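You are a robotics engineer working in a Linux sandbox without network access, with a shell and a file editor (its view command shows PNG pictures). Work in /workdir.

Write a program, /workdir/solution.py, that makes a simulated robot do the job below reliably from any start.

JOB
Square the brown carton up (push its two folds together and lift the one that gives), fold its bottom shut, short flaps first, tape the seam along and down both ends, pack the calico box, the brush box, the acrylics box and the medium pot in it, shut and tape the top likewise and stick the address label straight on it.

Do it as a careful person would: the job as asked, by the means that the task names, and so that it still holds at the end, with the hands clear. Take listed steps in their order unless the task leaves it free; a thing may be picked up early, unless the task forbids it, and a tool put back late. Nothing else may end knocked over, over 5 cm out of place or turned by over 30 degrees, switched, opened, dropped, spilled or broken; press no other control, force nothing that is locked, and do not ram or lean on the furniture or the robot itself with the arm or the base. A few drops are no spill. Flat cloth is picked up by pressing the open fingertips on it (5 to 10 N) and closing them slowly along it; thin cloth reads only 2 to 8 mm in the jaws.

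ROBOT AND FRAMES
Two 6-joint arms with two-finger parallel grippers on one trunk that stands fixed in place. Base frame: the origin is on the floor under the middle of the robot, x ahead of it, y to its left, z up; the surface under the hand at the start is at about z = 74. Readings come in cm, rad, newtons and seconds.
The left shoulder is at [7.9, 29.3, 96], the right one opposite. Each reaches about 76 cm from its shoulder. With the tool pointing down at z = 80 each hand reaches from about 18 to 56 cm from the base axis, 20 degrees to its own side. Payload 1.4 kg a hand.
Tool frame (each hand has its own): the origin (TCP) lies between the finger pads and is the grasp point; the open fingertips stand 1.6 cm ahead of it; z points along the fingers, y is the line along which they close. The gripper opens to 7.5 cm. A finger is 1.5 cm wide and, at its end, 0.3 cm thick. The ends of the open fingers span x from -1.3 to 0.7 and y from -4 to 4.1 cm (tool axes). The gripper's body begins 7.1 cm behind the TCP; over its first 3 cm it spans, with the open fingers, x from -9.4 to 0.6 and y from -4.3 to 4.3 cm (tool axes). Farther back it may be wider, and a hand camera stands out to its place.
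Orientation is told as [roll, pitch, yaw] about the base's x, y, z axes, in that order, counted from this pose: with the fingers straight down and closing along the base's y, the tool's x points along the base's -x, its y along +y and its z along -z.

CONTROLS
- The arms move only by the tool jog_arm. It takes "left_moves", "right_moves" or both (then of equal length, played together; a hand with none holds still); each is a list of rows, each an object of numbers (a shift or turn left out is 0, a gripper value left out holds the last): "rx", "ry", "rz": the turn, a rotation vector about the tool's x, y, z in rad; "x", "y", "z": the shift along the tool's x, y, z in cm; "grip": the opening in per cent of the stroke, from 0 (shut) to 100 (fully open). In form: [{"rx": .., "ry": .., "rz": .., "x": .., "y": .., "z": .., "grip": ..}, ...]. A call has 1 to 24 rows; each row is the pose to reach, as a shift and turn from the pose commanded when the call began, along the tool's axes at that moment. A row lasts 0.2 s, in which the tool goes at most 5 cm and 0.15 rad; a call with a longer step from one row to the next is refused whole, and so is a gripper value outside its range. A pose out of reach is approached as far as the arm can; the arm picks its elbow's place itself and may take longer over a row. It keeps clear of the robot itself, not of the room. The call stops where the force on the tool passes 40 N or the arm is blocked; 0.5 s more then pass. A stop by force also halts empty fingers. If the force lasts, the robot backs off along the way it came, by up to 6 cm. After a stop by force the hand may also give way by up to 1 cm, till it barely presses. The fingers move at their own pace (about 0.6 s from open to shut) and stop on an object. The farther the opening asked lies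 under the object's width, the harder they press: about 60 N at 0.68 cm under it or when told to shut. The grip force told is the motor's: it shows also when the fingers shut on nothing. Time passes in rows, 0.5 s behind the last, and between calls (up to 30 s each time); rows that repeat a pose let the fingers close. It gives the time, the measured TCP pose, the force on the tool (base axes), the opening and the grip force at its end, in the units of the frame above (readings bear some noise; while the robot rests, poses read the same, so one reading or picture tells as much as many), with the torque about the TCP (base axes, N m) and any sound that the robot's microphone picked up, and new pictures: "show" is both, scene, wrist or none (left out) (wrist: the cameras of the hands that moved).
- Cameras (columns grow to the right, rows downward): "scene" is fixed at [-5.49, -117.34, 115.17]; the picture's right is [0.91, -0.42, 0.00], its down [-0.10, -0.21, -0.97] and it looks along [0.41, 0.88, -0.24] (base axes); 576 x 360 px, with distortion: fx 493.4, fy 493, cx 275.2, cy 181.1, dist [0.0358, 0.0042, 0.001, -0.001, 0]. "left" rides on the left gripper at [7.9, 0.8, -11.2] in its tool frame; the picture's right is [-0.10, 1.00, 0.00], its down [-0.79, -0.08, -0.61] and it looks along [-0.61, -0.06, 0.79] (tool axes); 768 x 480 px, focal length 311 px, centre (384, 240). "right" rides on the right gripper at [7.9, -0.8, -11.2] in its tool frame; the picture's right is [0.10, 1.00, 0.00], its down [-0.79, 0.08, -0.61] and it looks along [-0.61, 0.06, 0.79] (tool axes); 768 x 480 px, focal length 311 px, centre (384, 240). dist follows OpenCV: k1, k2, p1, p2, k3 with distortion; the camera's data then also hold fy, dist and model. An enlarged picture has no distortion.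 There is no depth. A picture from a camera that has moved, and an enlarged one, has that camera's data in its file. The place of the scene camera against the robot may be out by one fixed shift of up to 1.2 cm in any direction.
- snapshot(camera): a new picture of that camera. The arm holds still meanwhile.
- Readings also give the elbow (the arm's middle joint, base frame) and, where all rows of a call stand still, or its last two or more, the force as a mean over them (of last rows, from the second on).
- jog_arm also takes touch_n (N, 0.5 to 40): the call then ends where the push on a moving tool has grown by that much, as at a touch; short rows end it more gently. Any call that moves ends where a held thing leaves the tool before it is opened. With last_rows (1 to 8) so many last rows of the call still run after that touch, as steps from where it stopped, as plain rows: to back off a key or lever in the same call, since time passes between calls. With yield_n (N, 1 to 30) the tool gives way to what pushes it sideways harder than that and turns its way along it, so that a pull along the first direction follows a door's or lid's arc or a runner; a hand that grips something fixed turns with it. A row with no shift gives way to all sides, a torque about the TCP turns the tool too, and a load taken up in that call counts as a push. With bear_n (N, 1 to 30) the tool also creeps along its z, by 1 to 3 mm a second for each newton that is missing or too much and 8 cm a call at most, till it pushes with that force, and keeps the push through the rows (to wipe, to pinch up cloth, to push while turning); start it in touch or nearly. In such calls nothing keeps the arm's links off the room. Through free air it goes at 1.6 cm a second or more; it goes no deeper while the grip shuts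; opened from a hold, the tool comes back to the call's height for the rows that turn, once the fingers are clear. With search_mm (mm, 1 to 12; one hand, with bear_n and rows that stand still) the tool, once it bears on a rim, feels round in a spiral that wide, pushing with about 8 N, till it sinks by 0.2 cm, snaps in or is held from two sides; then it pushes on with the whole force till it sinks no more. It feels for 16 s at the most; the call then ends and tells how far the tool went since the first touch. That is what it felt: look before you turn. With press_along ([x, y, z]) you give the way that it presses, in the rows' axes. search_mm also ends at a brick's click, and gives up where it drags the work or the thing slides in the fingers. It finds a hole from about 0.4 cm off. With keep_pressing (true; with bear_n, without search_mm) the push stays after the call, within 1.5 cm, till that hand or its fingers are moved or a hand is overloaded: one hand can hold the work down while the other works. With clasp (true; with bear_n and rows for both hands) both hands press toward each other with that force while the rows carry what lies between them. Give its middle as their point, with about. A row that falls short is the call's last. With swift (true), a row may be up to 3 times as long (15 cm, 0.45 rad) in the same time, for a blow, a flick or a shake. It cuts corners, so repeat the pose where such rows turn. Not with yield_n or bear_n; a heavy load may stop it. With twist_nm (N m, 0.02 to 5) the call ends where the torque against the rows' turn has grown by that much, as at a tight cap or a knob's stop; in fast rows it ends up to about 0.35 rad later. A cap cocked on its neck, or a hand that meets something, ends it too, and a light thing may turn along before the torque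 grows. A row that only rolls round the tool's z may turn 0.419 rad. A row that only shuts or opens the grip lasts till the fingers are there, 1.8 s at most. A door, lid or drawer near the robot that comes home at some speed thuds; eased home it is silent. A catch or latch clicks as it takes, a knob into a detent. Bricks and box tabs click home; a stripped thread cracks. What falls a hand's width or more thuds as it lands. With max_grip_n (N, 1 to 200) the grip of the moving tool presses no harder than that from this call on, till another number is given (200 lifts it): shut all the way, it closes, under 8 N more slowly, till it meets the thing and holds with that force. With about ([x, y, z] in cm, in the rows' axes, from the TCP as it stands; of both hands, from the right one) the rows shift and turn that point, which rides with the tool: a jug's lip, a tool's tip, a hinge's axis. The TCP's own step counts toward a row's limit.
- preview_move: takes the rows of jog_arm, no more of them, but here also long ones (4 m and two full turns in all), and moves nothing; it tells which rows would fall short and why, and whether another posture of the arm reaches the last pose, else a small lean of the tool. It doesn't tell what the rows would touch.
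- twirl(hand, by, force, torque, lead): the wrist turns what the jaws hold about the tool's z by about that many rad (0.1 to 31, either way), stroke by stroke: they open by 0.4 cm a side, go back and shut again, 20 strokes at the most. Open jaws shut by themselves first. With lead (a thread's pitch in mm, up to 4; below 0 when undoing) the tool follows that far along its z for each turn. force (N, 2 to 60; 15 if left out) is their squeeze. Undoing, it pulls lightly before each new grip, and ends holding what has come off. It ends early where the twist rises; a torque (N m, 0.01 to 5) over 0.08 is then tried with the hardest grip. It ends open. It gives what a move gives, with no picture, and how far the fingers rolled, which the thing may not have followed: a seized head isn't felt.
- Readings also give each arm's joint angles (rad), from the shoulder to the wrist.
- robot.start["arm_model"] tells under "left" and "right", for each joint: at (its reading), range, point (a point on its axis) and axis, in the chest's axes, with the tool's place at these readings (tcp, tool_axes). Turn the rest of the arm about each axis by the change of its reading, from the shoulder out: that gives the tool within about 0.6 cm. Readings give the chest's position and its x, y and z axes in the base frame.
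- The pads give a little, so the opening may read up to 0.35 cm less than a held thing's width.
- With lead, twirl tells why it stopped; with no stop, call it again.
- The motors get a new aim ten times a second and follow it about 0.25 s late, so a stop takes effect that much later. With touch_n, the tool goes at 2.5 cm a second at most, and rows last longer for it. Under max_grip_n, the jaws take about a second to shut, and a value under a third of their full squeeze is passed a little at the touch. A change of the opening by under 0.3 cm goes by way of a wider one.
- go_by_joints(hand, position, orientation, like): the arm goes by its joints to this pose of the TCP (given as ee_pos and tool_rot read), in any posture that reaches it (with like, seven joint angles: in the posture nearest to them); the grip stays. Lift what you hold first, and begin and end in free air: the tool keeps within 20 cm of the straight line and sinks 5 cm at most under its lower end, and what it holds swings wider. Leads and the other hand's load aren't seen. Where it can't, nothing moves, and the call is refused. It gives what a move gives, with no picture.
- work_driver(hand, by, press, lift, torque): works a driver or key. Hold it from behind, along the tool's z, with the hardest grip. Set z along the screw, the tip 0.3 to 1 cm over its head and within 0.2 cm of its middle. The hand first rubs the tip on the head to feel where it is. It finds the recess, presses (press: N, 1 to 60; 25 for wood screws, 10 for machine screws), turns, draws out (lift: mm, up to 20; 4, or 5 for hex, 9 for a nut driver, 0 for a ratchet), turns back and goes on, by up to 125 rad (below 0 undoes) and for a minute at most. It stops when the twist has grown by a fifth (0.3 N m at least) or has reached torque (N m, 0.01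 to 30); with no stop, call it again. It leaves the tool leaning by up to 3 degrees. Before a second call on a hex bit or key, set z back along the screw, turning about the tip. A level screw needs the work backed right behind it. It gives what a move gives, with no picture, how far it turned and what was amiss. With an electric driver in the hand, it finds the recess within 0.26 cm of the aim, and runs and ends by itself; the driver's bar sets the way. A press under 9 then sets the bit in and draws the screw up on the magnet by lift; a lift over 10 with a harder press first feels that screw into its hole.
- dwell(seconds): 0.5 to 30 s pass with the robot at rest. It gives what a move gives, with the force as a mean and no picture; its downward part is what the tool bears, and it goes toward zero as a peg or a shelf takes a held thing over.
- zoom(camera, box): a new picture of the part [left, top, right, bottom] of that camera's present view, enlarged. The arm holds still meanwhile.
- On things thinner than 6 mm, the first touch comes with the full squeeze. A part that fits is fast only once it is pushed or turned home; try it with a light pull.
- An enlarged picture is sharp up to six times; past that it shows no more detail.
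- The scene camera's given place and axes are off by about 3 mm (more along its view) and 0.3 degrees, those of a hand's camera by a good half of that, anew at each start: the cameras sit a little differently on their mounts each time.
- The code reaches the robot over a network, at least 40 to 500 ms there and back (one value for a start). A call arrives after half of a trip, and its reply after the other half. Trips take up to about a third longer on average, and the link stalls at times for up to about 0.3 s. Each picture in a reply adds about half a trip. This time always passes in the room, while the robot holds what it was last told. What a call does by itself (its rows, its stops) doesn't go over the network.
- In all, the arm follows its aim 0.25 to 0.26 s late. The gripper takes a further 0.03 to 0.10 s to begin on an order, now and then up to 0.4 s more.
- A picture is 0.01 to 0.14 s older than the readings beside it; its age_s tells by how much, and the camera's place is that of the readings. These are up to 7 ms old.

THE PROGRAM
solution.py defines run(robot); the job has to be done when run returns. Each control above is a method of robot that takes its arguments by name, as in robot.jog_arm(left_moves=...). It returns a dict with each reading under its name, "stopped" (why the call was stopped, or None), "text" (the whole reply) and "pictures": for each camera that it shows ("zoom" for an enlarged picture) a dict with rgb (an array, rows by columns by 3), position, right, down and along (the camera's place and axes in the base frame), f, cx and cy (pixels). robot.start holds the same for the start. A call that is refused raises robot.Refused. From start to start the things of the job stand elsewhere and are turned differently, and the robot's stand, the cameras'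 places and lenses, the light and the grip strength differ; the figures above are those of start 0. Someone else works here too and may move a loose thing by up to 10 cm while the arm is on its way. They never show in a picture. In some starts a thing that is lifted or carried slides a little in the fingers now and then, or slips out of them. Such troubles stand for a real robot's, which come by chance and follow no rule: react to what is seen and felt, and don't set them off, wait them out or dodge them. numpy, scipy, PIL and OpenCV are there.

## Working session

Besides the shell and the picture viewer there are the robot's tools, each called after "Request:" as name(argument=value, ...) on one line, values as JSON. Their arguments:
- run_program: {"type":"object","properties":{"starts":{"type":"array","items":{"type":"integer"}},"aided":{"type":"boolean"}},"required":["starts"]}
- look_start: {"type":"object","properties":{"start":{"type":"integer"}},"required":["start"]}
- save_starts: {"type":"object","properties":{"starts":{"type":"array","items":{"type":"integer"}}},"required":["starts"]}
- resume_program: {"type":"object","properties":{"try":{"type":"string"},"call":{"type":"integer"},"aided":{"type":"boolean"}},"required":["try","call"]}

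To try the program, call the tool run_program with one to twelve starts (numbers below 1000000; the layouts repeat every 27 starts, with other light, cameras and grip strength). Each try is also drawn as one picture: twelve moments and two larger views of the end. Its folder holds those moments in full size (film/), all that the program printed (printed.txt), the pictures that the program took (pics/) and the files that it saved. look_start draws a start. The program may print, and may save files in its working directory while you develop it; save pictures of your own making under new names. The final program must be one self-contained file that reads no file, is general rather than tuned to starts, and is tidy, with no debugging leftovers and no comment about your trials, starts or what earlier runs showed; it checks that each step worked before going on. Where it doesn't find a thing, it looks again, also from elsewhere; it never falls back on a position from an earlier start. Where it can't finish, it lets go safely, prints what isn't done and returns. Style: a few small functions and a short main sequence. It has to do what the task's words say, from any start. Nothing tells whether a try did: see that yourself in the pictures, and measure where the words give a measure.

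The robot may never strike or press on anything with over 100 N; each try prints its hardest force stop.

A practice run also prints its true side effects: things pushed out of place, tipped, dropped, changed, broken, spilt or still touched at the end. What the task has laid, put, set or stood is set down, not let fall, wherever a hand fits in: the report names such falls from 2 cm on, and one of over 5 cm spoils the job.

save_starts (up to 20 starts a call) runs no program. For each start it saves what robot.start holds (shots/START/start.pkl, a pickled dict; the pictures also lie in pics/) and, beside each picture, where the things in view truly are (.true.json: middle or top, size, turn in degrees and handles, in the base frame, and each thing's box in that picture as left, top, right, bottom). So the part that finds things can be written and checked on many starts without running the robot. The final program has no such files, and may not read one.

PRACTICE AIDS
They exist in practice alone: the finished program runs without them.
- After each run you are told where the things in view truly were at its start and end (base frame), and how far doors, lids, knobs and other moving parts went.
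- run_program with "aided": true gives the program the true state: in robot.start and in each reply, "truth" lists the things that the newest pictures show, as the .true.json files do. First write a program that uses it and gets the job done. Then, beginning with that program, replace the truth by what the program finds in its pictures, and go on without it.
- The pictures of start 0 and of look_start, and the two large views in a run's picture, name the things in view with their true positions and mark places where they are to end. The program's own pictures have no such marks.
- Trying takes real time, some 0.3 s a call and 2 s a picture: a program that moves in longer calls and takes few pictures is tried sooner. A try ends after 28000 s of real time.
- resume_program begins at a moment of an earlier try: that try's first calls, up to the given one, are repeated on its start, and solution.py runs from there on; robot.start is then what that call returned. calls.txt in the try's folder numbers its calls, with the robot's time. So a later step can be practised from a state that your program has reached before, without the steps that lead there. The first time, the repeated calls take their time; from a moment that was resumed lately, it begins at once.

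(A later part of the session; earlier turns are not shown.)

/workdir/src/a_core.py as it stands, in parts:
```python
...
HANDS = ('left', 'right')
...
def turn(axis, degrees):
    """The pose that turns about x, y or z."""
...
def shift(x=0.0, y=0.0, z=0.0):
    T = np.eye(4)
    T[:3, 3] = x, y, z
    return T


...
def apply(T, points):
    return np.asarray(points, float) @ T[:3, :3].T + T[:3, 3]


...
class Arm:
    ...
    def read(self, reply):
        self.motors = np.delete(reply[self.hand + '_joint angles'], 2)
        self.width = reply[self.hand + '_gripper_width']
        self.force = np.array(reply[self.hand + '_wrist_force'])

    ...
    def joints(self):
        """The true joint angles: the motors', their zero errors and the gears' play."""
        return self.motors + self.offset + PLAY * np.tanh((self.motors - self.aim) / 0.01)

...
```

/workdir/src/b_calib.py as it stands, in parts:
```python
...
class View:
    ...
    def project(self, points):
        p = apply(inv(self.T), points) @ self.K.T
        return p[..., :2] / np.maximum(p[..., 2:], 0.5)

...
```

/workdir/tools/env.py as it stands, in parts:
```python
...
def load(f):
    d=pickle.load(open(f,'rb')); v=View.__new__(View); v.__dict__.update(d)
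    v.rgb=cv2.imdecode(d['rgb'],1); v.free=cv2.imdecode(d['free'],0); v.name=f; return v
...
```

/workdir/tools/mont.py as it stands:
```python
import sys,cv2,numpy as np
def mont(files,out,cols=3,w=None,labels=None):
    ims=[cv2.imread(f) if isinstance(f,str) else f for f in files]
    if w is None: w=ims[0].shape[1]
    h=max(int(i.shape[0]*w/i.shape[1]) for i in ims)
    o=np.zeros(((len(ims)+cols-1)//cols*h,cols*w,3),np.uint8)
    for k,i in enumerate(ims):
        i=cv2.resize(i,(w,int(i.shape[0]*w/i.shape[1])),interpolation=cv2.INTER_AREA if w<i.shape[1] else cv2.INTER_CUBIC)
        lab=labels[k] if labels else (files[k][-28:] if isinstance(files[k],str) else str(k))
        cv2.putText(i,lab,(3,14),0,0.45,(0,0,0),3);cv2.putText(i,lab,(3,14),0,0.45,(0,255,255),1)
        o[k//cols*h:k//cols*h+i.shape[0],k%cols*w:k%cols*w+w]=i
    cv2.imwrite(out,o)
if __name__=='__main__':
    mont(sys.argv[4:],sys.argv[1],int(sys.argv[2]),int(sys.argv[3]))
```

Request:
resume_program(try="021_start22", call=56, aided=true)

```text
start 22: the program ran to its end; ended at 195 s after 31 calls; force stops 1, the hardest at 40 N; side effects: kit carton left bottom is still touched; picture: runs/022_start22/film.png
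truly, at the start (base frame, cm): brown carton middle [47.9, -12.0, 74.2], turned -74.0 degrees; calico box middle [40.2, 4.0, 75.8], turned 16.0 degrees; brown carton inside top [43.8, -13.2, 81.8], turned -74.0 degrees; brush box middle [38.2, 10.7, 75.0], turned 16.0 degrees; acrylics box middle [27.9, 18.3, 75.7], turned -150.0 degrees; medium pot middle [46.8, 27.6, 75.9], turned 43.0 degrees; address label middle [56.1, 14.8, 81.5], turned -74.0 degrees; brown carton left bottom flap middle [39.0, -10.9, 74.8], turned to 0.0 degrees (shut 90.0, open 0.0); brown carton front bottom flap middle [39.6, -14.4, 74.2], turned to 0.0 degrees (shut 90.0, open 0.0); brown carton left wall middle [46.9, -8.7, 74.8], turned to 2.0 degrees (shut 90.0, open 0.0); brown carton back bottom flap middle [43.7, -28.8, 75.1], turned to 0.0 degrees (shut 90.0, open 0.0); label feeder middle [59.8, 15.8, 77.7], turned -74.0 degrees; brown carton left top flap middle [54.8, -6.4, 74.8], turned to 0.0 degrees (shut 90.0, open 0.0); brown carton right bottom flap middle [45.1, -32.1, 74.4], turned to -0.0 degrees (shut 90.0, open 0.0); brown carton back wall middle [52.0, -26.4, 75.1], turned to 178.0 degrees (shut 90.0, open 0.0); brown carton front top flap middle [56.2, -9.7, 74.2], turned to 0.0 degrees (shut 90.0, open 0.0)
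truly, at the end (base frame, cm): brown carton middle [55.4, -8.0, 74.2], turned -27.0 degrees; calico box middle [39.7, 4.9, 75.8], turned 23.0 degrees; brown carton inside top [53.5, -11.7, 81.9], turned -27.0 degrees; acrylics box middle [27.9, 18.3, 75.7], turned -150.0 degrees; brown carton left bottom flap middle [42.0, -10.3, 81.9], turned to -0.4 degrees (shut 90.0, open 0.0); brown carton front bottom flap middle [51.4, -15.7, 74.2], turned to 0.0 degrees (shut 90.0, open 0.0); brown carton back bottom flap middle [52.3, -15.5, 87.6], turned to 30.8 degrees (shut 90.0, open 0.0); brown carton left wall middle [45.8, -3.0, 81.9], turned to 87.4 degrees (shut 90.0, open 0.0); brown carton back wall middle [56.0, -8.3, 89.6], turned to 92.6 degrees (shut 90.0, open 0.0); brown carton right bottom flap middle [61.9, -20.7, 81.9], turned to -1.3 degrees (shut 90.0, open 0.0); brown carton left top flap middle [49.7, 4.3, 81.8], turned to 1.5 degrees (shut 90.0, open 0.0); brown carton right wall middle [65.6, -13.3, 81.9], turned to 87.4 degrees (shut 90.0, open 0.0); brown carton front top flap middle [59.4, -0.4, 74.2], turned to 1.1 degrees (shut 90.0, open 0.0); brown carton back top flap middle [60.0, -0.6, 89.5], turned to 0.0 degrees (shut 90.0, open 0.0); brown carton right top flap middle [69.4, -6.0, 81.8], turned to 1.4 degrees (shut 90.0, open 0.0); label feeder middle [59.8, 15.8, 77.7], turned -74.0 degrees
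truly, parts that move: brown carton left bottom flap turns from 90 (shut) to 0 (open) degrees: 0 at the start, -0.5 to 0.4 on the way, -0.4 at the end; brown carton front bottom flap turns from 90 (shut) to 0 (open) degrees: 0 at the start, -6.5 to 0 on the way, 0 at the end; brown carton left wall turns from 90 (shut) to 0 (open) degrees: 2 at the start, 2 to 135 on the way, 87.4 at the end; brown carton back bottom flap turns from 90 (shut) to 0 (open) degrees: 0 at the start, 0 to 76 on the way, 30.8 at the end; brown carton left top flap turns from 90 (shut) to 0 (open) degrees: 0 at the start, 0 to 1.9 on the way, 1.5 at the end; brown carton right bottom flap turns from 90 (shut) to 0 (open) degrees: -0 at the start, -6.7 to 2.4 on the way, -1.3 at the end; brown carton back wall turns from 90 (shut) to 0 (open) degrees: 178 at the start, 45 to 178 on the way, 92.6 at the end; brown carton front top flap turns from 90 (shut) to 0 (open) degrees: 0 at the start, 0 to 2.9 on the way, 1.1 at the end
```

```bash
cd /workdir && ./show 3 640 '*gun*'
```

```text
04:02:14
## runs/022_start22
[59 123s] 40 | r [ 39.3 -21.8  87.6] d[-0.9 -1.1  0.2] a[-2.1  1.  -1.5] F[-2. -2.  4.] w0.0 | C[48.8, -11.8, 74.2] y-75 t0 W 91? 89 91 B l0 r2 f-0 b28 T l-0 r-0 f0 b0
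   [60] !! the right wrist leant on something, up to 27 N
[61 125s] 90 | r [ 43.7 -20.3  84.6] d[-0.3 -0.6  0.1] a[-0.1  1.  -1.6] F[-4. -2.  3.] w0.0 | C[48.9, -11.4, 74.2] y-75 t0 W 91? 90 90 B l0 r2 f-0 b76 T l-0 r-0 f0 b0
   [62] !! the right wrist leant on something, up to 16 N
[63 128s] back | r [ 40.  -20.7  92.4] d[ 0.   0.2 -0.2] a[ 0.5  0.2 -0.6] F[-2.  0. -1.] w0.0 | C[48.9, -11.4, 74.2] y-75 t0 W 91? 88 92 B l0 r2 f-0 b39 T l-0 r-0 f0 b0
   [64] !! the right wrist leant on something, up to 28 N
[65 132s] 90 | r [ 42.5 -20.3  83.4] d[-1.5 -0.6 -1.1] a[-1.   4.9 -0.9] F[-7. -3. -0.] w0.0 | C[48.9, -10.2, 74.4] y-73 t3 W 91? 91 89 B l0 r1 f-6 b50 T l-0 r-0 f3 b0
   [66] !! the right wrist leant on something, up to 36 N / stopped in row 3 (left hand): the force on the tool passed its limit at 40 N (the readings are from after the stop) (forearm on the other arm); the commanded pose is now the measured one
[67 133s] 140 | r [ 43.2 -20.4  82.9] d[0. 0. 0.] a[0. 0. 0.] F[-1. -1.  0.] w0.0 | C[49.0, -9.9, 74.3] y-72 t1 W 91? 93 87 B l0 r0 f-2 b54 T l-0 r-0 f1 b0
   [68] !! the right wrist leant on something, up to 20 N
[69 138s] back | r [ 39.5 -20.6  92.9] d[-0.4  0.3  0.3] a[-0.   0.8  0.1] F[-3. -0. -1.] w0.0 | C[50.8, -5.9, 74.2] y-59 t0 W 91? 95 85 B l0 r-2 f-0 b30 T l2 r-0 f1 b0
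   [70] !! right hand out of reach, approached as far as the arm can: row 10 (row 10: the arm would meet the other arm; short by 0.6 cm and 0.052 rad)
[71 171s] held | r [ 41.4 -19.9  84.8] d[-7.  -1.4 -1.1] a[-8.5 26.5  0.9] F[1. 0. 1.] w0.0 | C[50.9, -5.9, 74.2] y-59 t0 W 91? 95 85 B l0 r-1 f-0 b30 T l2 r-0 f1 b0
   [72] !! right hand out of reach, approached as far as the arm can: row 2 (row 2: the arm would meet the other arm; short by 3.4 cm and 0.035 rad)
[73 172s] back | r [ 41.7 -19.8  85.1] d[ 0.8  0.8 -9.5] a[ 10.7 -40.2   1.5] F[-1.  0.  0.] w0.0 | C[50.9, -5.9, 74.2] y-59 t0 W 91? 95 85 B l0 r-1 f-0 b30 T l2 r-0 f1 b0
== checkpoint fl at call 73, 172 s, real 74
   [74] !! right hand out of reach, approached as far as the arm can: row 1 (row 1: the arm would meet the other arm; short by 3.4 cm and 0.0 rad)
room 0.5220734040280535
room 0.6752398022949566
room 0.17690109159273015
   [86] !! right hand out of reach, approached as far as the arm can: row 9 (row 9: the arm would meet the other arm; short by 3.2 cm and 0.07 rad)
end 87 calls 195 s real 98 cpu 1
```

View /workdir/tmp/a.png

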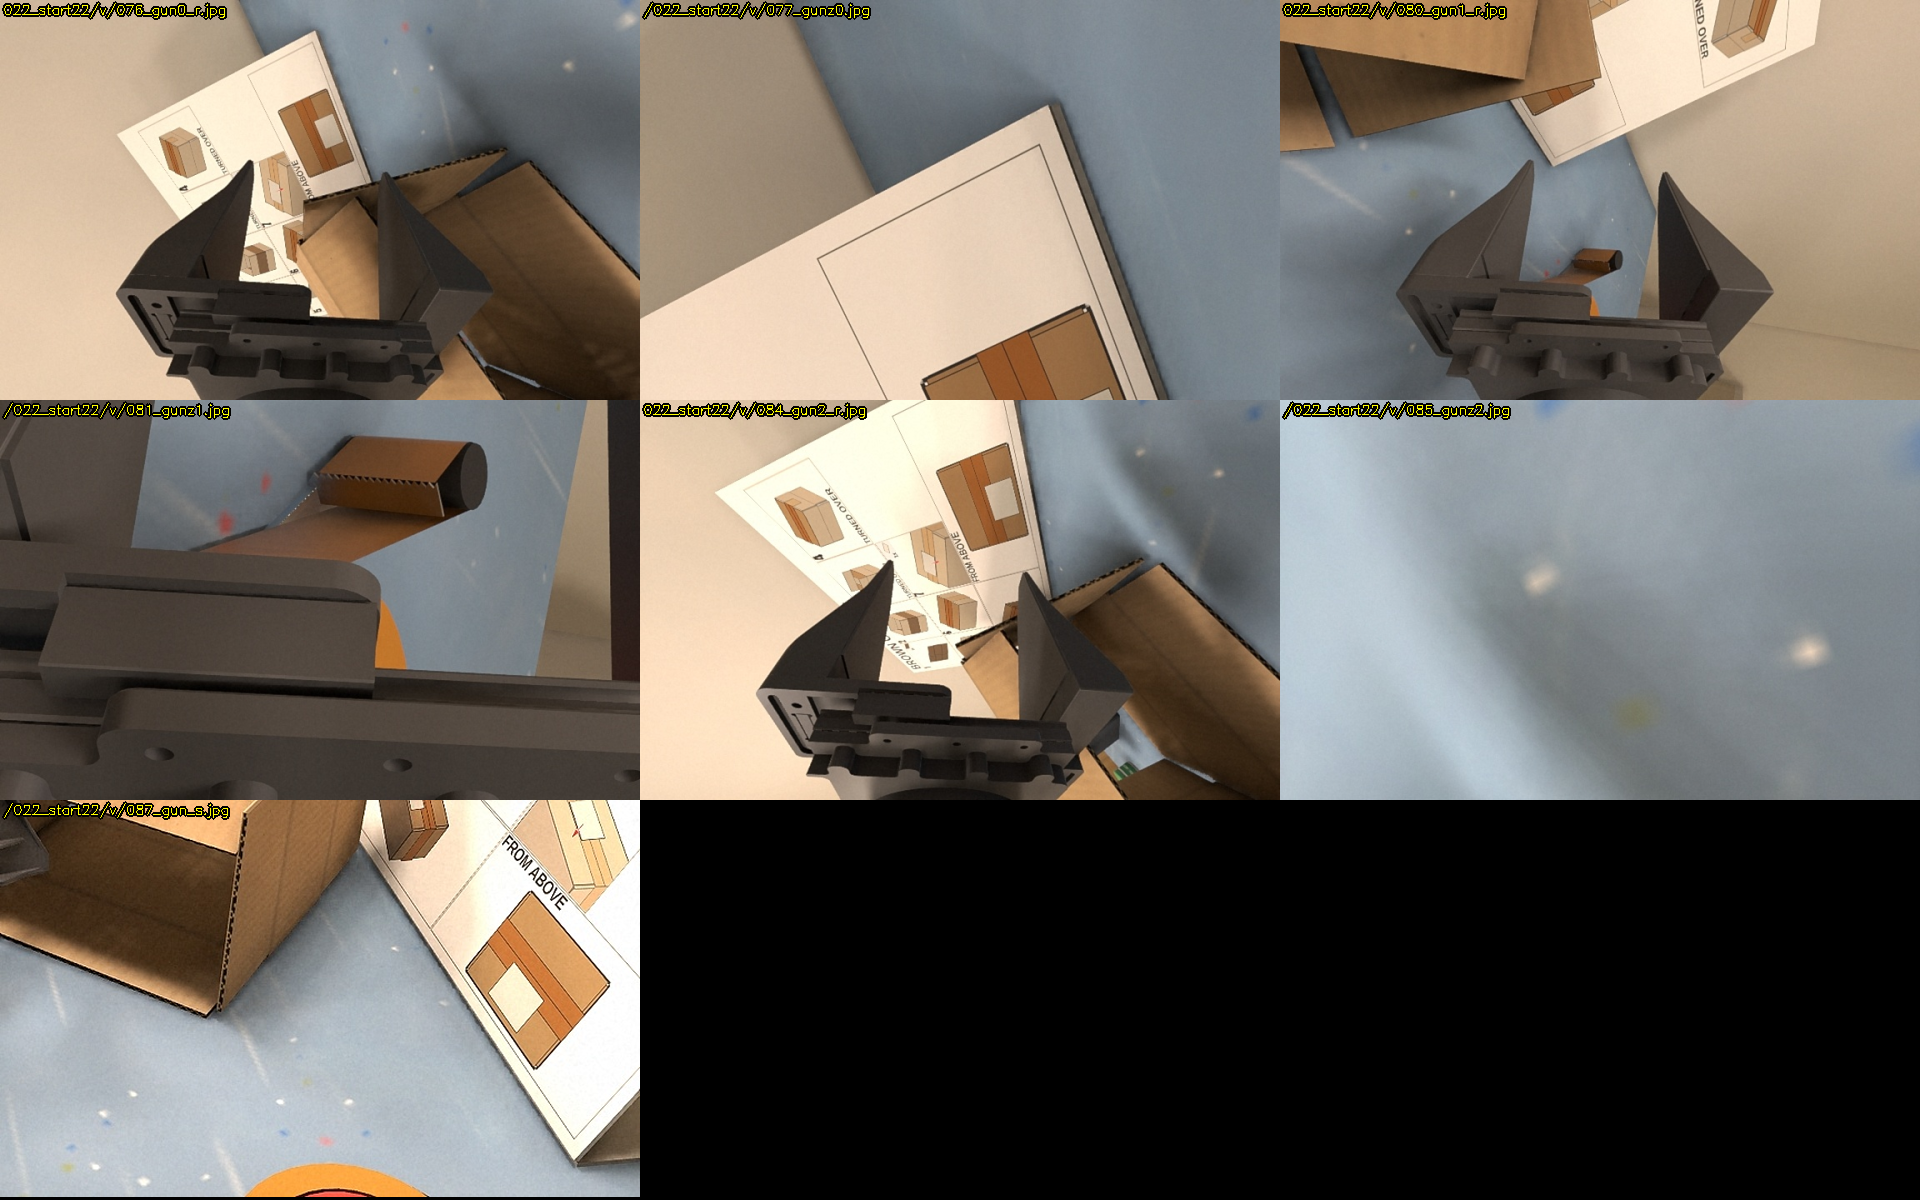

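```bash
cd /workdir
cat > tools/body.py <<'E'
# boxes (frame index, lo, hi) of the arm; frames: 0 J1,1 upper,2 fore,3 J4,4 J5,5 J6,6 tool
def frames_of(hand,q):
    s=1 if hand=='right' else -1; d=np.degrees(q)
    links=[shift(6,-30*s,96)@turn('z',s*d[0]),shift(2)@turn('y',d[1]),shift(z=26.4)@turn('y',d[2]),shift(-6,0,24.5)@turn('y',d[3]),shift(z=7.4)@turn('x',s*(d[4]-90)),turn('z',s*d[5]),shift(4.4,0,16.63)]
    return list(itertools.accumulate(links,np.matmul))
def corners(lo,hi): return np.array([[a,b,c] for a in(lo[0],hi[0]) for b in(lo[1],hi[1]) for c in(lo[2],hi[2])],float)
def cyl(axis,c,r,a,b):
    o=[]
    for t in np.arange(10)*np.pi/5:
        for e in(a,b):
            p=np.array(c,float); p[axis]=e; p[(axis+1)%3]+=r*np.cos(t); p[(axis+2)%3]+=r*np.sin(t); o.append(p)
    return np.array(o)
def tool_parts(hand,w):
    s=1 if hand=='left' else -1; h=w/2
    tipp=np.r_[corners((-1.0,h,1.7),(0.6,h+.3,1.7)),corners((-2.9,h,-2),(0.6,h+.8,-2))]
    base=np.r_[corners((-2.9,h,-2),(0.6,h+.8,-2)),corners((-9.2,h,-7.1),(0.6,h+2.1,-6.3))]
    return dict(tipA=tipp,tipB=tipp*[1,-1,1],finA=base,finB=base*[1,-1,1],body=corners((-9.4,-4.4,-10),(0.6,4.4,-7.1)),motor=cyl(2,(-4.4,0,0),2.95,-19.5,-10),
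      cam=corners((7.1,0.8*s-1.1,-12.9),(9.6,0.8*s+1.1,-10.4)),stalk=corners((-2,0.4*s-.8,-12),(8,0.4*s+.8,-11)))
def parts(hand,q,w):
    f=frames_of(hand,q)
    P=dict(upper=apply(f[1],corners((-3.2,-4,-3),(3.2,4,29.5))),fore=apply(f[2],corners((-8.6,-2.8,2),(-3.4,2.8,22))),elbow=apply(f[2],corners((-8.6,-4,-3),(3,4,6))),
      j4=apply(f[3],cyl(1,(0,0,0),3.1,-3.6,3.6)),j5=apply(f[3],cyl(0,(0,0,7.4),3.1,-9,-3)),br=apply(f[3],corners((-7,-3.5,-1),(0,3.5,5))))
    P.update({k:apply(f[6],v) for k,v in tool_parts(hand,w).items()}); return P
def draw_parts(im,v,P,col=(0,255,0)):
    for p in P.values(): cv2.polylines(im,[cv2.convexHull(v.project(p).astype(np.int32))],True,col,1,cv2.LINE_AA)
E
python3 - <<'E'
exec(open('tools/env.py').read()); exec(open('tools/body.py').read())
o=[]
for f in ('009_start22/v/026_25_s','010_start22/v/027_60_s','010_start22/v/038_end_s','020_start22/v/054_end_s'):
    v=load(f'runs/{f}.pkl'); im=v.rgb[:,:,::-1].copy()
    for h in HANDS: draw_parts(im,v,parts(h,v.joints[h],v.widths[h]),(0,255,0) if h=='right' else (255,255,0))
    o.append(cv2.resize(im,(800,500)))
cv2.imwrite('tmp/a.png',np.vstack([np.hstack(o[:2]),np.hstack(o[2:])]))
E
```

```text
(no output)
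```

View /workdir/tmp/a.png

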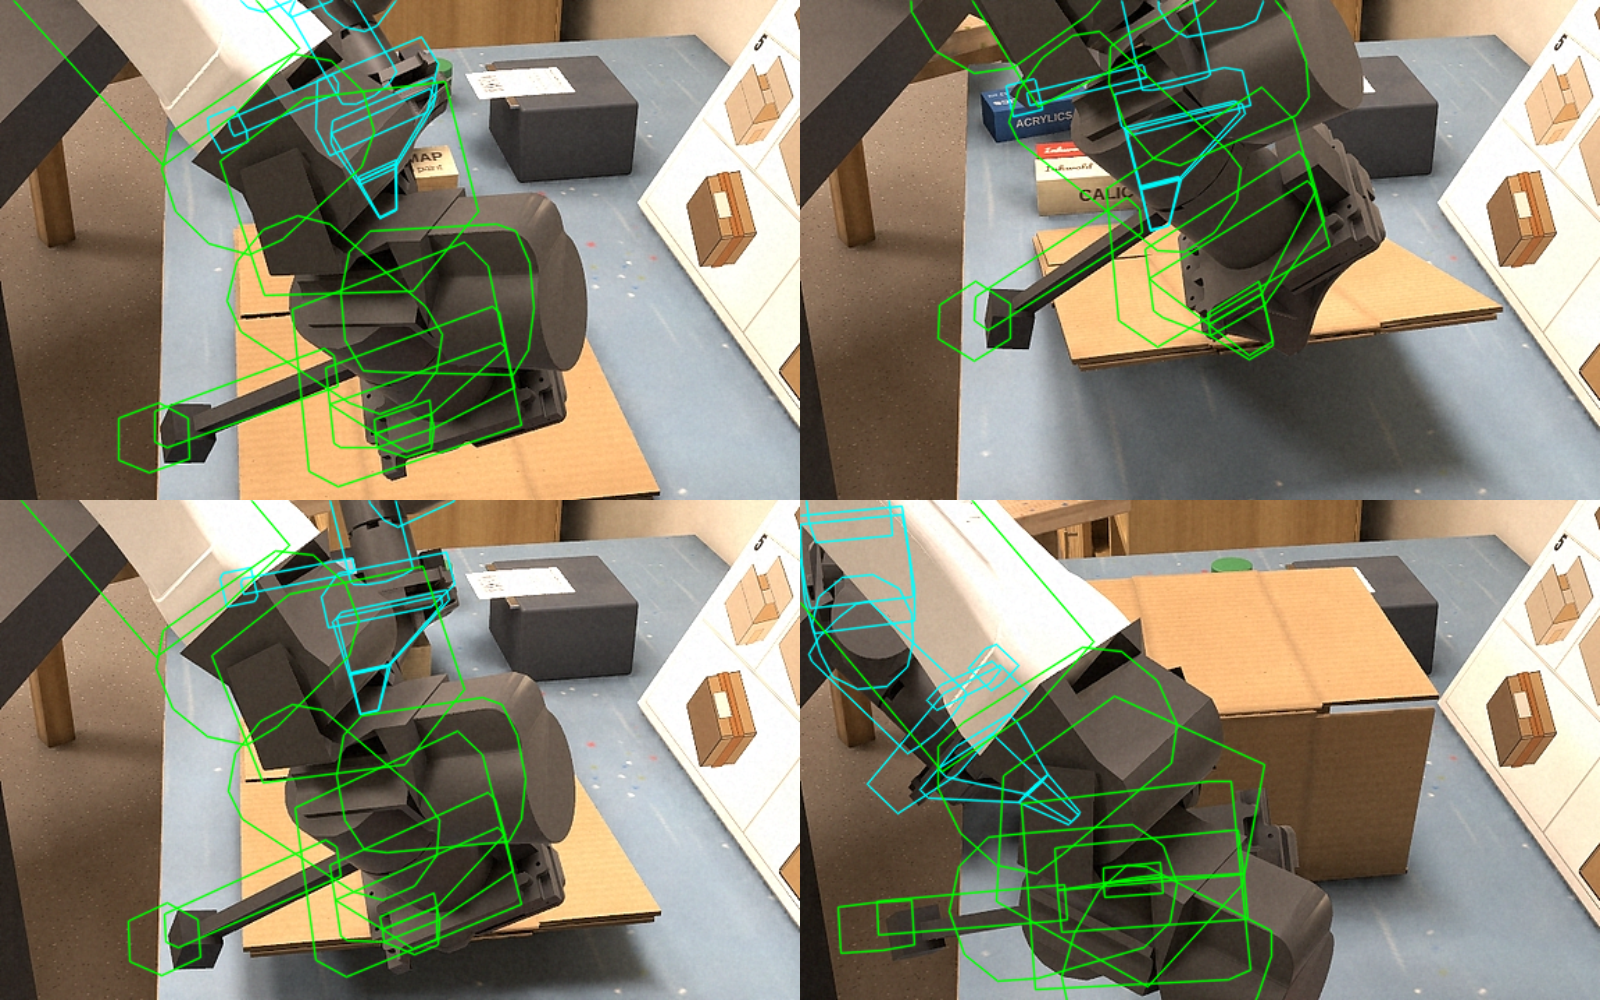

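```bash
cd /workdir && ls -la . src exp tools
```

```text
.:
total 84
drwxr-xr-x 11 agent agent  4096 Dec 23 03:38 .
drwxr-xr-x 22 root  root   4096 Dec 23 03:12 ..
drwxr-xr-x  2 agent agent  4096 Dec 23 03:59 __pycache__
drwxr-xr-x  2 agent agent  4096 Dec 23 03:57 exp
-rwxr-xr-x  1 agent agent   378 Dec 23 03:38 mk
drwxr-xr-x  2 agent agent  4096 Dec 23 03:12 pics
drwxr-xr-x 25 agent agent  4096 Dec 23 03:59 runs
drwxr-xr-x 42 agent agent  4096 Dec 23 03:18 shots
-rwxr-xr-x  1 agent agent   410 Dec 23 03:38 show
-rw-r--r--  1 agent agent 28222 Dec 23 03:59 solution.py
drwxr-xr-x  2 agent agent  4096 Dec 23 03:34 src
drwxr-xr-x  3 agent agent  4096 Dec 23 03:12 start0
drwxr-xr-x  3 agent agent  4096 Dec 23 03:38 tmp
drwxr-xr-x  2 agent agent  4096 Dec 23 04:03 tools

exp:
total 72
drwxr-xr-x  2 agent agent 4096 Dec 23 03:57 .
drwxr-xr-x 11 agent agent 4096 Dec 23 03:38 ..
-rw-r--r--  1 agent agent 1183 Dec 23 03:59 common.py
-rw-r--r--  1 agent agent 1672 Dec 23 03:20 e1.py
-rw-r--r--  1 agent agent 1346 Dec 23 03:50 e10.py
-rw-r--r--  1 agent agent 1020 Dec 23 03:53 e11.py
-rw-r--r--  1 agent agent 1203 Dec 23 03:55 e12.py
-rw-r--r--  1 agent agent 1367 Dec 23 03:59 e13.py
-rw-r--r--  1 agent agent 1619 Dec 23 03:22 e2.py
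-rw-r--r--  1 agent agent 1242 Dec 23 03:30 e3.py
-rw-r--r--  1 agent agent  291 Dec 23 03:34 e4.py
-rw-r--r--  1 agent agent 1118 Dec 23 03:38 e5.py
-rw-r--r--  1 agent agent 1125 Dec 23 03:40 e6.py
-rw-r--r--  1 agent agent  837 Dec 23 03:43 e7.py
-rw-r--r--  1 agent agent 1233 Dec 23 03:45 e8.py
-rw-r--r--  1 agent agent 1556 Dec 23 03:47 e9.py
-rw-r--r--  1 agent agent 5165 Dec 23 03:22 lib0.py

src:
total 44
drwxr-xr-x  2 agent agent  4096 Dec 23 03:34 .
drwxr-xr-x 11 agent agent  4096 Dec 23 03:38 ..
-rw-r--r--  1 agent agent 11449 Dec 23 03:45 a_core.py
-rw-r--r--  1 agent agent  8750 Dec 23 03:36 b_calib.py
-rw-r--r--  1 agent agent   883 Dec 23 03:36 c_survey.py
-rw-r--r--  1 agent agent  4495 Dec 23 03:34 z_dev.py

tools:
total 64
drwxr-xr-x  2 agent agent 4096 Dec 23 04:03 .
drwxr-xr-x 11 agent agent 4096 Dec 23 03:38 ..
-rw-r--r--  1 agent agent 1866 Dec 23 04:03 body.py
-rw-r--r--  1 agent agent 1480 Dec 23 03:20 camerr.py
-rw-r--r--  1 agent agent 1698 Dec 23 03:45 dry.py
-rw-r--r--  1 agent agent 1255 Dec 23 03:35 env.py
-rw-r--r--  1 agent agent  570 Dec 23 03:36 evalcal.py
-rw-r--r--  1 agent agent 2140 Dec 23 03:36 fitm.py
-rw-r--r--  1 agent agent 3882 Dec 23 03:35 gt.py
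-rw-r--r--  1 agent agent 1550 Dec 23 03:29 map.py
-rw-r--r--  1 agent agent  819 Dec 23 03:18 mont.py
-rw-r--r--  1 agent agent 2309 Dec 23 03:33 pick_views.py
-rw-r--r--  1 agent agent 4748 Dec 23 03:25 sfm.py
-rw-r--r--  1 agent agent  710 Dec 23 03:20 tab.py
-rw-r--r--  1 agent agent  639 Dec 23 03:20 tab2.py
```

```bash
cd /workdir && cat src/a_core.py
```

```text
import itertools

import cv2
import numpy as np
from scipy import sparse
from scipy.optimize import least_squares
from scipy.sparse.csgraph import connected_components
from scipy.spatial.transform import Rotation

HANDS = ('left', 'right')
TABLE = 74.0

# ---------------------------------------------------------------- geometry


def turn(axis, degrees):
    """The pose that turns about x, y or z."""
    i, j = {'x': (1, 2), 'y': (2, 0), 'z': (0, 1)}[axis]
    c, s = np.cos(np.radians(degrees)), np.sin(np.radians(degrees))
    T = np.eye(4)
    T[i, i], T[i, j], T[j, i], T[j, j] = c, -s, s, c
    return T


def shift(x=0.0, y=0.0, z=0.0):
    T = np.eye(4)
    T[:3, 3] = x, y, z
    return T


def pose(position, R):
    T = shift(*position)
    T[:3, :3] = R
    return T


def inv(T):
    return pose(-T[:3, :3].T @ T[:3, 3], T[:3, :3].T)


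def apply(T, points):
    return np.asarray(points, float) @ T[:3, :3].T + T[:3, 3]


def unit(v):
    return np.asarray(v, float) / np.linalg.norm(v, axis=-1, keepdims=True)


def rotvec(R):
    return Rotation.from_matrix(R[:3, :3]).as_rotvec()


def matrix(vector):
    return cv2.Rodrigues(np.asarray(vector, float))[0]


def blend(A, B, s):
    return pose(A[:3, 3] * (1 - s) + B[:3, 3] * s, matrix(s * rotvec(B @ inv(A))) @ A[:3, :3])


def gap(A, B):
    """Distance (cm) and angle (degrees) between two poses."""
    cosine = (np.trace(A[:3, :3].T @ B[:3, :3]) - 1) / 2
    return np.linalg.norm(A[:3, 3] - B[:3, 3]), np.degrees(np.arccos(np.clip(cosine, -1, 1)))


def wrap(degrees, period=360.0):
    return (degrees + period / 2) % period - period / 2


def heading(v):
    return np.degrees(np.arctan2(v[1], v[0]))


# ---------------------------------------------------------------- the arms

LIMITS = np.array([[-2.583, 3.019], [-1.536, 2.059], [0.30, 3.054],
                   [-1.536, 1.536], [0.035, 3.107], [-2.059, 2.059]])
FRICTION = np.radians([0.4, 1.25, 1.15, 1.05, 0.9, 0.75])   # how far each joint trails its aim
PLAY = np.radians([0.36, 0.1, 0.06, 0.38, 0.36, 0.87])      # how far each link trails its motor
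STIFFNESS = np.array([8000, 8000, 8000, 1000, 1000, 1000])  # N cm per rad
TIP = np.array([-0.3, 0.0, 1.6])
DOWN = turn('y', 180)


class Unfinished(Exception):
    """A step of the job could not be done."""


class Arm:
    """One arm's kinematics and what is known of its state."""

    def __init__(self, hand, start):
        self.hand, self.side = hand, 1 if hand == 'right' else -1
        self.base = np.array([6.0, -30.0 * self.side, 96.0])
        self.offset, self.lead, self.bias = np.zeros((3, 6))
        self.drift, self.push = np.zeros((2, 3))
        self.tip = TIP
        self.read(start)
        self.aim = self.motors.copy()
        self.goal = self.motors.copy()
        view = start['pictures'][hand]
        axes = Rotation.from_matrix(np.array([view['right'], view['down'], view['along']]).T)
        self.camera = inv(self.fk(self.motors)) @ pose(view['position'], axes.as_matrix())

    def read(self, reply):
        self.motors = np.delete(reply[self.hand + '_joint angles'], 2)
        self.width = reply[self.hand + '_gripper_width']
        self.force = np.array(reply[self.hand + '_wrist_force'])

    @property
    def joints(self):
        """The true joint angles: the motors', their zero errors and the gears' play."""
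        return self.motors + self.offset + PLAY * np.tanh((self.motors - self.aim) / 0.01)

    @property
    def pose(self):
        return self.fk(self.joints)

    def chain(self, q):
        """The tool's pose, and a point on and the direction of each joint's axis."""
        d, s = np.degrees(q), self.side
        links = [shift(*self.base + self.drift) @ turn('z', s * d[0]), shift(2) @ turn('y', d[1]),
                 shift(z=26.4) @ turn('y', d[2]), shift(-6, 0, 24.5) @ turn('y', d[3]),
                 shift(z=7.4) @ turn('x', s * (d[4] - 90)), turn('z', s * d[5])]
        frames = np.array(list(itertools.accumulate(links, np.matmul)))
        axes = frames[range(6), :3, [2, 1, 1, 1, 0, 2]] * np.array([s, 1, 1, 1, s, s])[:, None]
        return frames[5] @ shift(4.4, 0, 16.63), frames[:, :3, 3], axes

    def fk(self, q):
        return self.chain(q)[0]

    def ik(self, T):
        """Joint angles for a pose, and the room (rad) left to the nearest limit."""
        wrist = apply(T, [-4.4, 0, -16.63]) - self.base - self.drift
        yaw = np.arctan2(wrist[1], wrist[0])
        R = (turn('z', -np.degrees(yaw)) @ T)[:3, :3]
        pitch = np.arctan2(R[0, 2], R[2, 2]) % (2 * np.pi)
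        bend = -np.arcsin(np.clip(R[1, 2], -1, 1))
        roll = np.arctan2(R[1, 0], R[1, 1])
        r = np.hypot(*wrist[:2]) - 2 - 7.4 * np.sin(pitch)
        z = wrist[2] - 7.4 * np.cos(pitch)
        upper, fore, crook = 26.4, np.hypot(24.5, 6), np.arctan2(6, 24.5)
        cosine = (r * r + z * z - upper ** 2 - fore ** 2) / (2 * upper * fore)
        elbow = np.arccos(np.clip(cosine, -1, 1))
        lift = np.arctan2(r, z) - np.arctan2(fore * np.sin(elbow), upper + fore * np.cos(elbow))
        q = np.array([self.side * yaw, lift, elbow + crook, pitch - lift - elbow - crook,
                      np.pi / 2 + self.side * bend, self.side * roll])
        motors = q - self.offset
        room = min(np.min(motors - LIMITS[:, 0]), np.min(LIMITS[:, 1] - motors))
        return q, room - 3 * max(cosine - 1, 0)

    def aim_for(self, q):
        """The motors' aim that takes the joints on to q against their friction."""
        most = FRICTION + PLAY
        self.lead = np.clip(self.lead + 4 * (q - self.goal), -most, most)
        self.goal = q
        aim = q - self.offset + self.lead + self.bias + self.strain(q)
        return np.clip(aim, LIMITS[:, 0] + 0.01, LIMITS[:, 1] - 0.01)

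    def strain(self, q):
        """How far the soft joints give under the push that the fingertips are to exert."""
        T, points, axes = self.chain(q)
        return np.cross(axes, apply(T, self.tip) - points) @ self.push / STIFFNESS


class Rig:
    """Moves the hands along paths of true poses and takes pictures."""

    def __init__(self, robot):
        self.robot = robot
        self.arms = {hand: Arm(hand, robot.start) for hand in HANDS}
        self.left, self.right = self.arms['left'], self.arms['right']
        self.reply = robot.start

    def play(self, aims, grips=None, **options):
        """Send rows of motor aims; tells why the robot stopped, or None."""
        grips = grips or {}
        aims = self.subdivide(aims)
        for first in range(0, max(map(len, aims.values())), 24):
            moves = {}
            for hand, rows in aims.items():
                arm = self.arms[hand]
                steps = [inv(arm.fk(arm.aim)) @ arm.fk(q) for q in rows[first:first + 24]]
                grip = {'grip': float(np.clip(grips[hand] / 0.075, 0, 100))} if hand in grips else {}
                moves[hand + '_moves'] = [
                    dict(zip(('x', 'y', 'z', 'rx', 'ry', 'rz'), map(float, np.r_[D[:3, 3], rotvec(D)])), **grip)
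                    for D in steps]
            self.reply = self.robot.jog_arm(**moves, **options)
            for arm in self.arms.values():
                arm.read(self.reply)
            for hand, rows in aims.items():
                arm = self.arms[hand]
                arm.aim = rows[first:first + 24][-1]
                if self.reply['stopped']:
                    arm.aim, arm.lead, arm.bias, arm.push = arm.motors.copy(), np.zeros(6), np.zeros(6), np.zeros(3)
                    arm.goal = arm.joints
            if self.reply['stopped']:
                return self.reply['stopped']
        return None

    def subdivide(self, aims):
        """Split rows that are longer than the controller allows."""
        rows = {hand: [self.arms[hand].aim] for hand in aims}
        for step in zip(*aims.values()):
            step = dict(zip(aims, step))
            last = {hand: rows[hand][-1] for hand in aims}
            gaps = [gap(self.arms[h].fk(last[h]), self.arms[h].fk(step[h])) for h in aims]
            n = int(np.max(np.array(gaps) / [4.6, 7.9])) + 1
            for hand in aims:
                rows[hand] += list(np.linspace(last[hand], step[hand], n + 1)[1:])
        return {hand: r[1:] for hand, r in rows.items()}

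    def run_joints(self, paths, grips=None, hold=1, **options):
        aims = {hand: [self.arms[hand].aim_for(q) for q in path] for hand, path in paths.items()}
        return self.play({hand: a + a[-1:] * hold for hand, a in aims.items()}, grips, **options)

    def move(self, left=None, right=None, speed=15.0, **options):
        """Straight moves through a pose or a list of poses; two lists run in step."""
        ways = {hand: [self.arms[hand].fk(self.arms[hand].goal)] + (way if isinstance(way, list) else [way])
                for hand, way in zip(HANDS, (left, right)) if way is not None}
        paths = {hand: [] for hand in ways}
        for k in range(1, max(map(len, ways.values()))):
            gaps = np.array([gap(way[k - 1], way[k]) for way in ways.values()])
            n = int(np.max(gaps / [0.2 * speed, min(7.0, 0.8 * speed)])) + 1
            for hand, way in ways.items():
                for i in range(n):
                    q, room = self.arms[hand].ik(blend(way[k - 1], way[k], (i + 1) / n))
                    if room < -0.12:
                        raise Unfinished(f'the {hand} hand cannot reach {way[k][:3, 3].round()}')
                    paths[hand].append(q)
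        return self.run_joints(paths, **options)

    def swing(self, left=None, right=None, **options):
        """Moves by the joints to poses or joint angles."""
        ends = {hand: self.arms[hand].ik(end)[0] if np.ndim(end) == 2 else np.array(end, float)
                for hand, end in zip(HANDS, (left, right)) if end is not None}
        n = int(max(np.abs(q - self.arms[hand].goal).max() for hand, q in ends.items()) / 0.35) + 1
        return self.run_joints({hand: list(np.linspace(self.arms[hand].goal, q, n + 1)[1:])
                                for hand, q in ends.items()}, **options)

    def settle(self, *hands, within=0.2, tries=3):
        """Correct what friction and load leave between the hands and their goals."""
        for _ in range(tries):
            aims = {}
            for hand in hands:
                arm = self.arms[hand]
                distance, angle = gap(arm.pose, arm.fk(arm.goal))
                if distance > within or angle > 6 * within:
                    miss = arm.goal - arm.joints
                    miss[np.abs(miss) < 0.002] = 0
                    arm.lead = np.where(miss == 0, arm.lead, np.sign(miss) * (FRICTION + PLAY))
                    arm.bias = arm.bias + 0.8 * miss
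                    aims[hand] = [arm.aim_for(arm.goal)] * 2
            if not aims:
                return
            self.play(aims)

    def grip(self, force=200, **widths):
        return self.play({hand: [self.arms[hand].aim] * 2 for hand in widths}, widths, max_grip_n=force)

    def look(self, camera):
        picture = self.robot.snapshot(camera=camera)['pictures'][camera]
        return View(picture, self.arms.get(camera))


def hand_at(point, along, camera_side, own=TIP):
    """The tool pose with its own point at a point, the fingers along one way and the camera on another side."""
    z = unit(along)
    y = unit(np.cross(z, camera_side))
    return pose(point, np.c_[np.cross(y, z), y, z]) @ shift(*-np.asarray(own))
```

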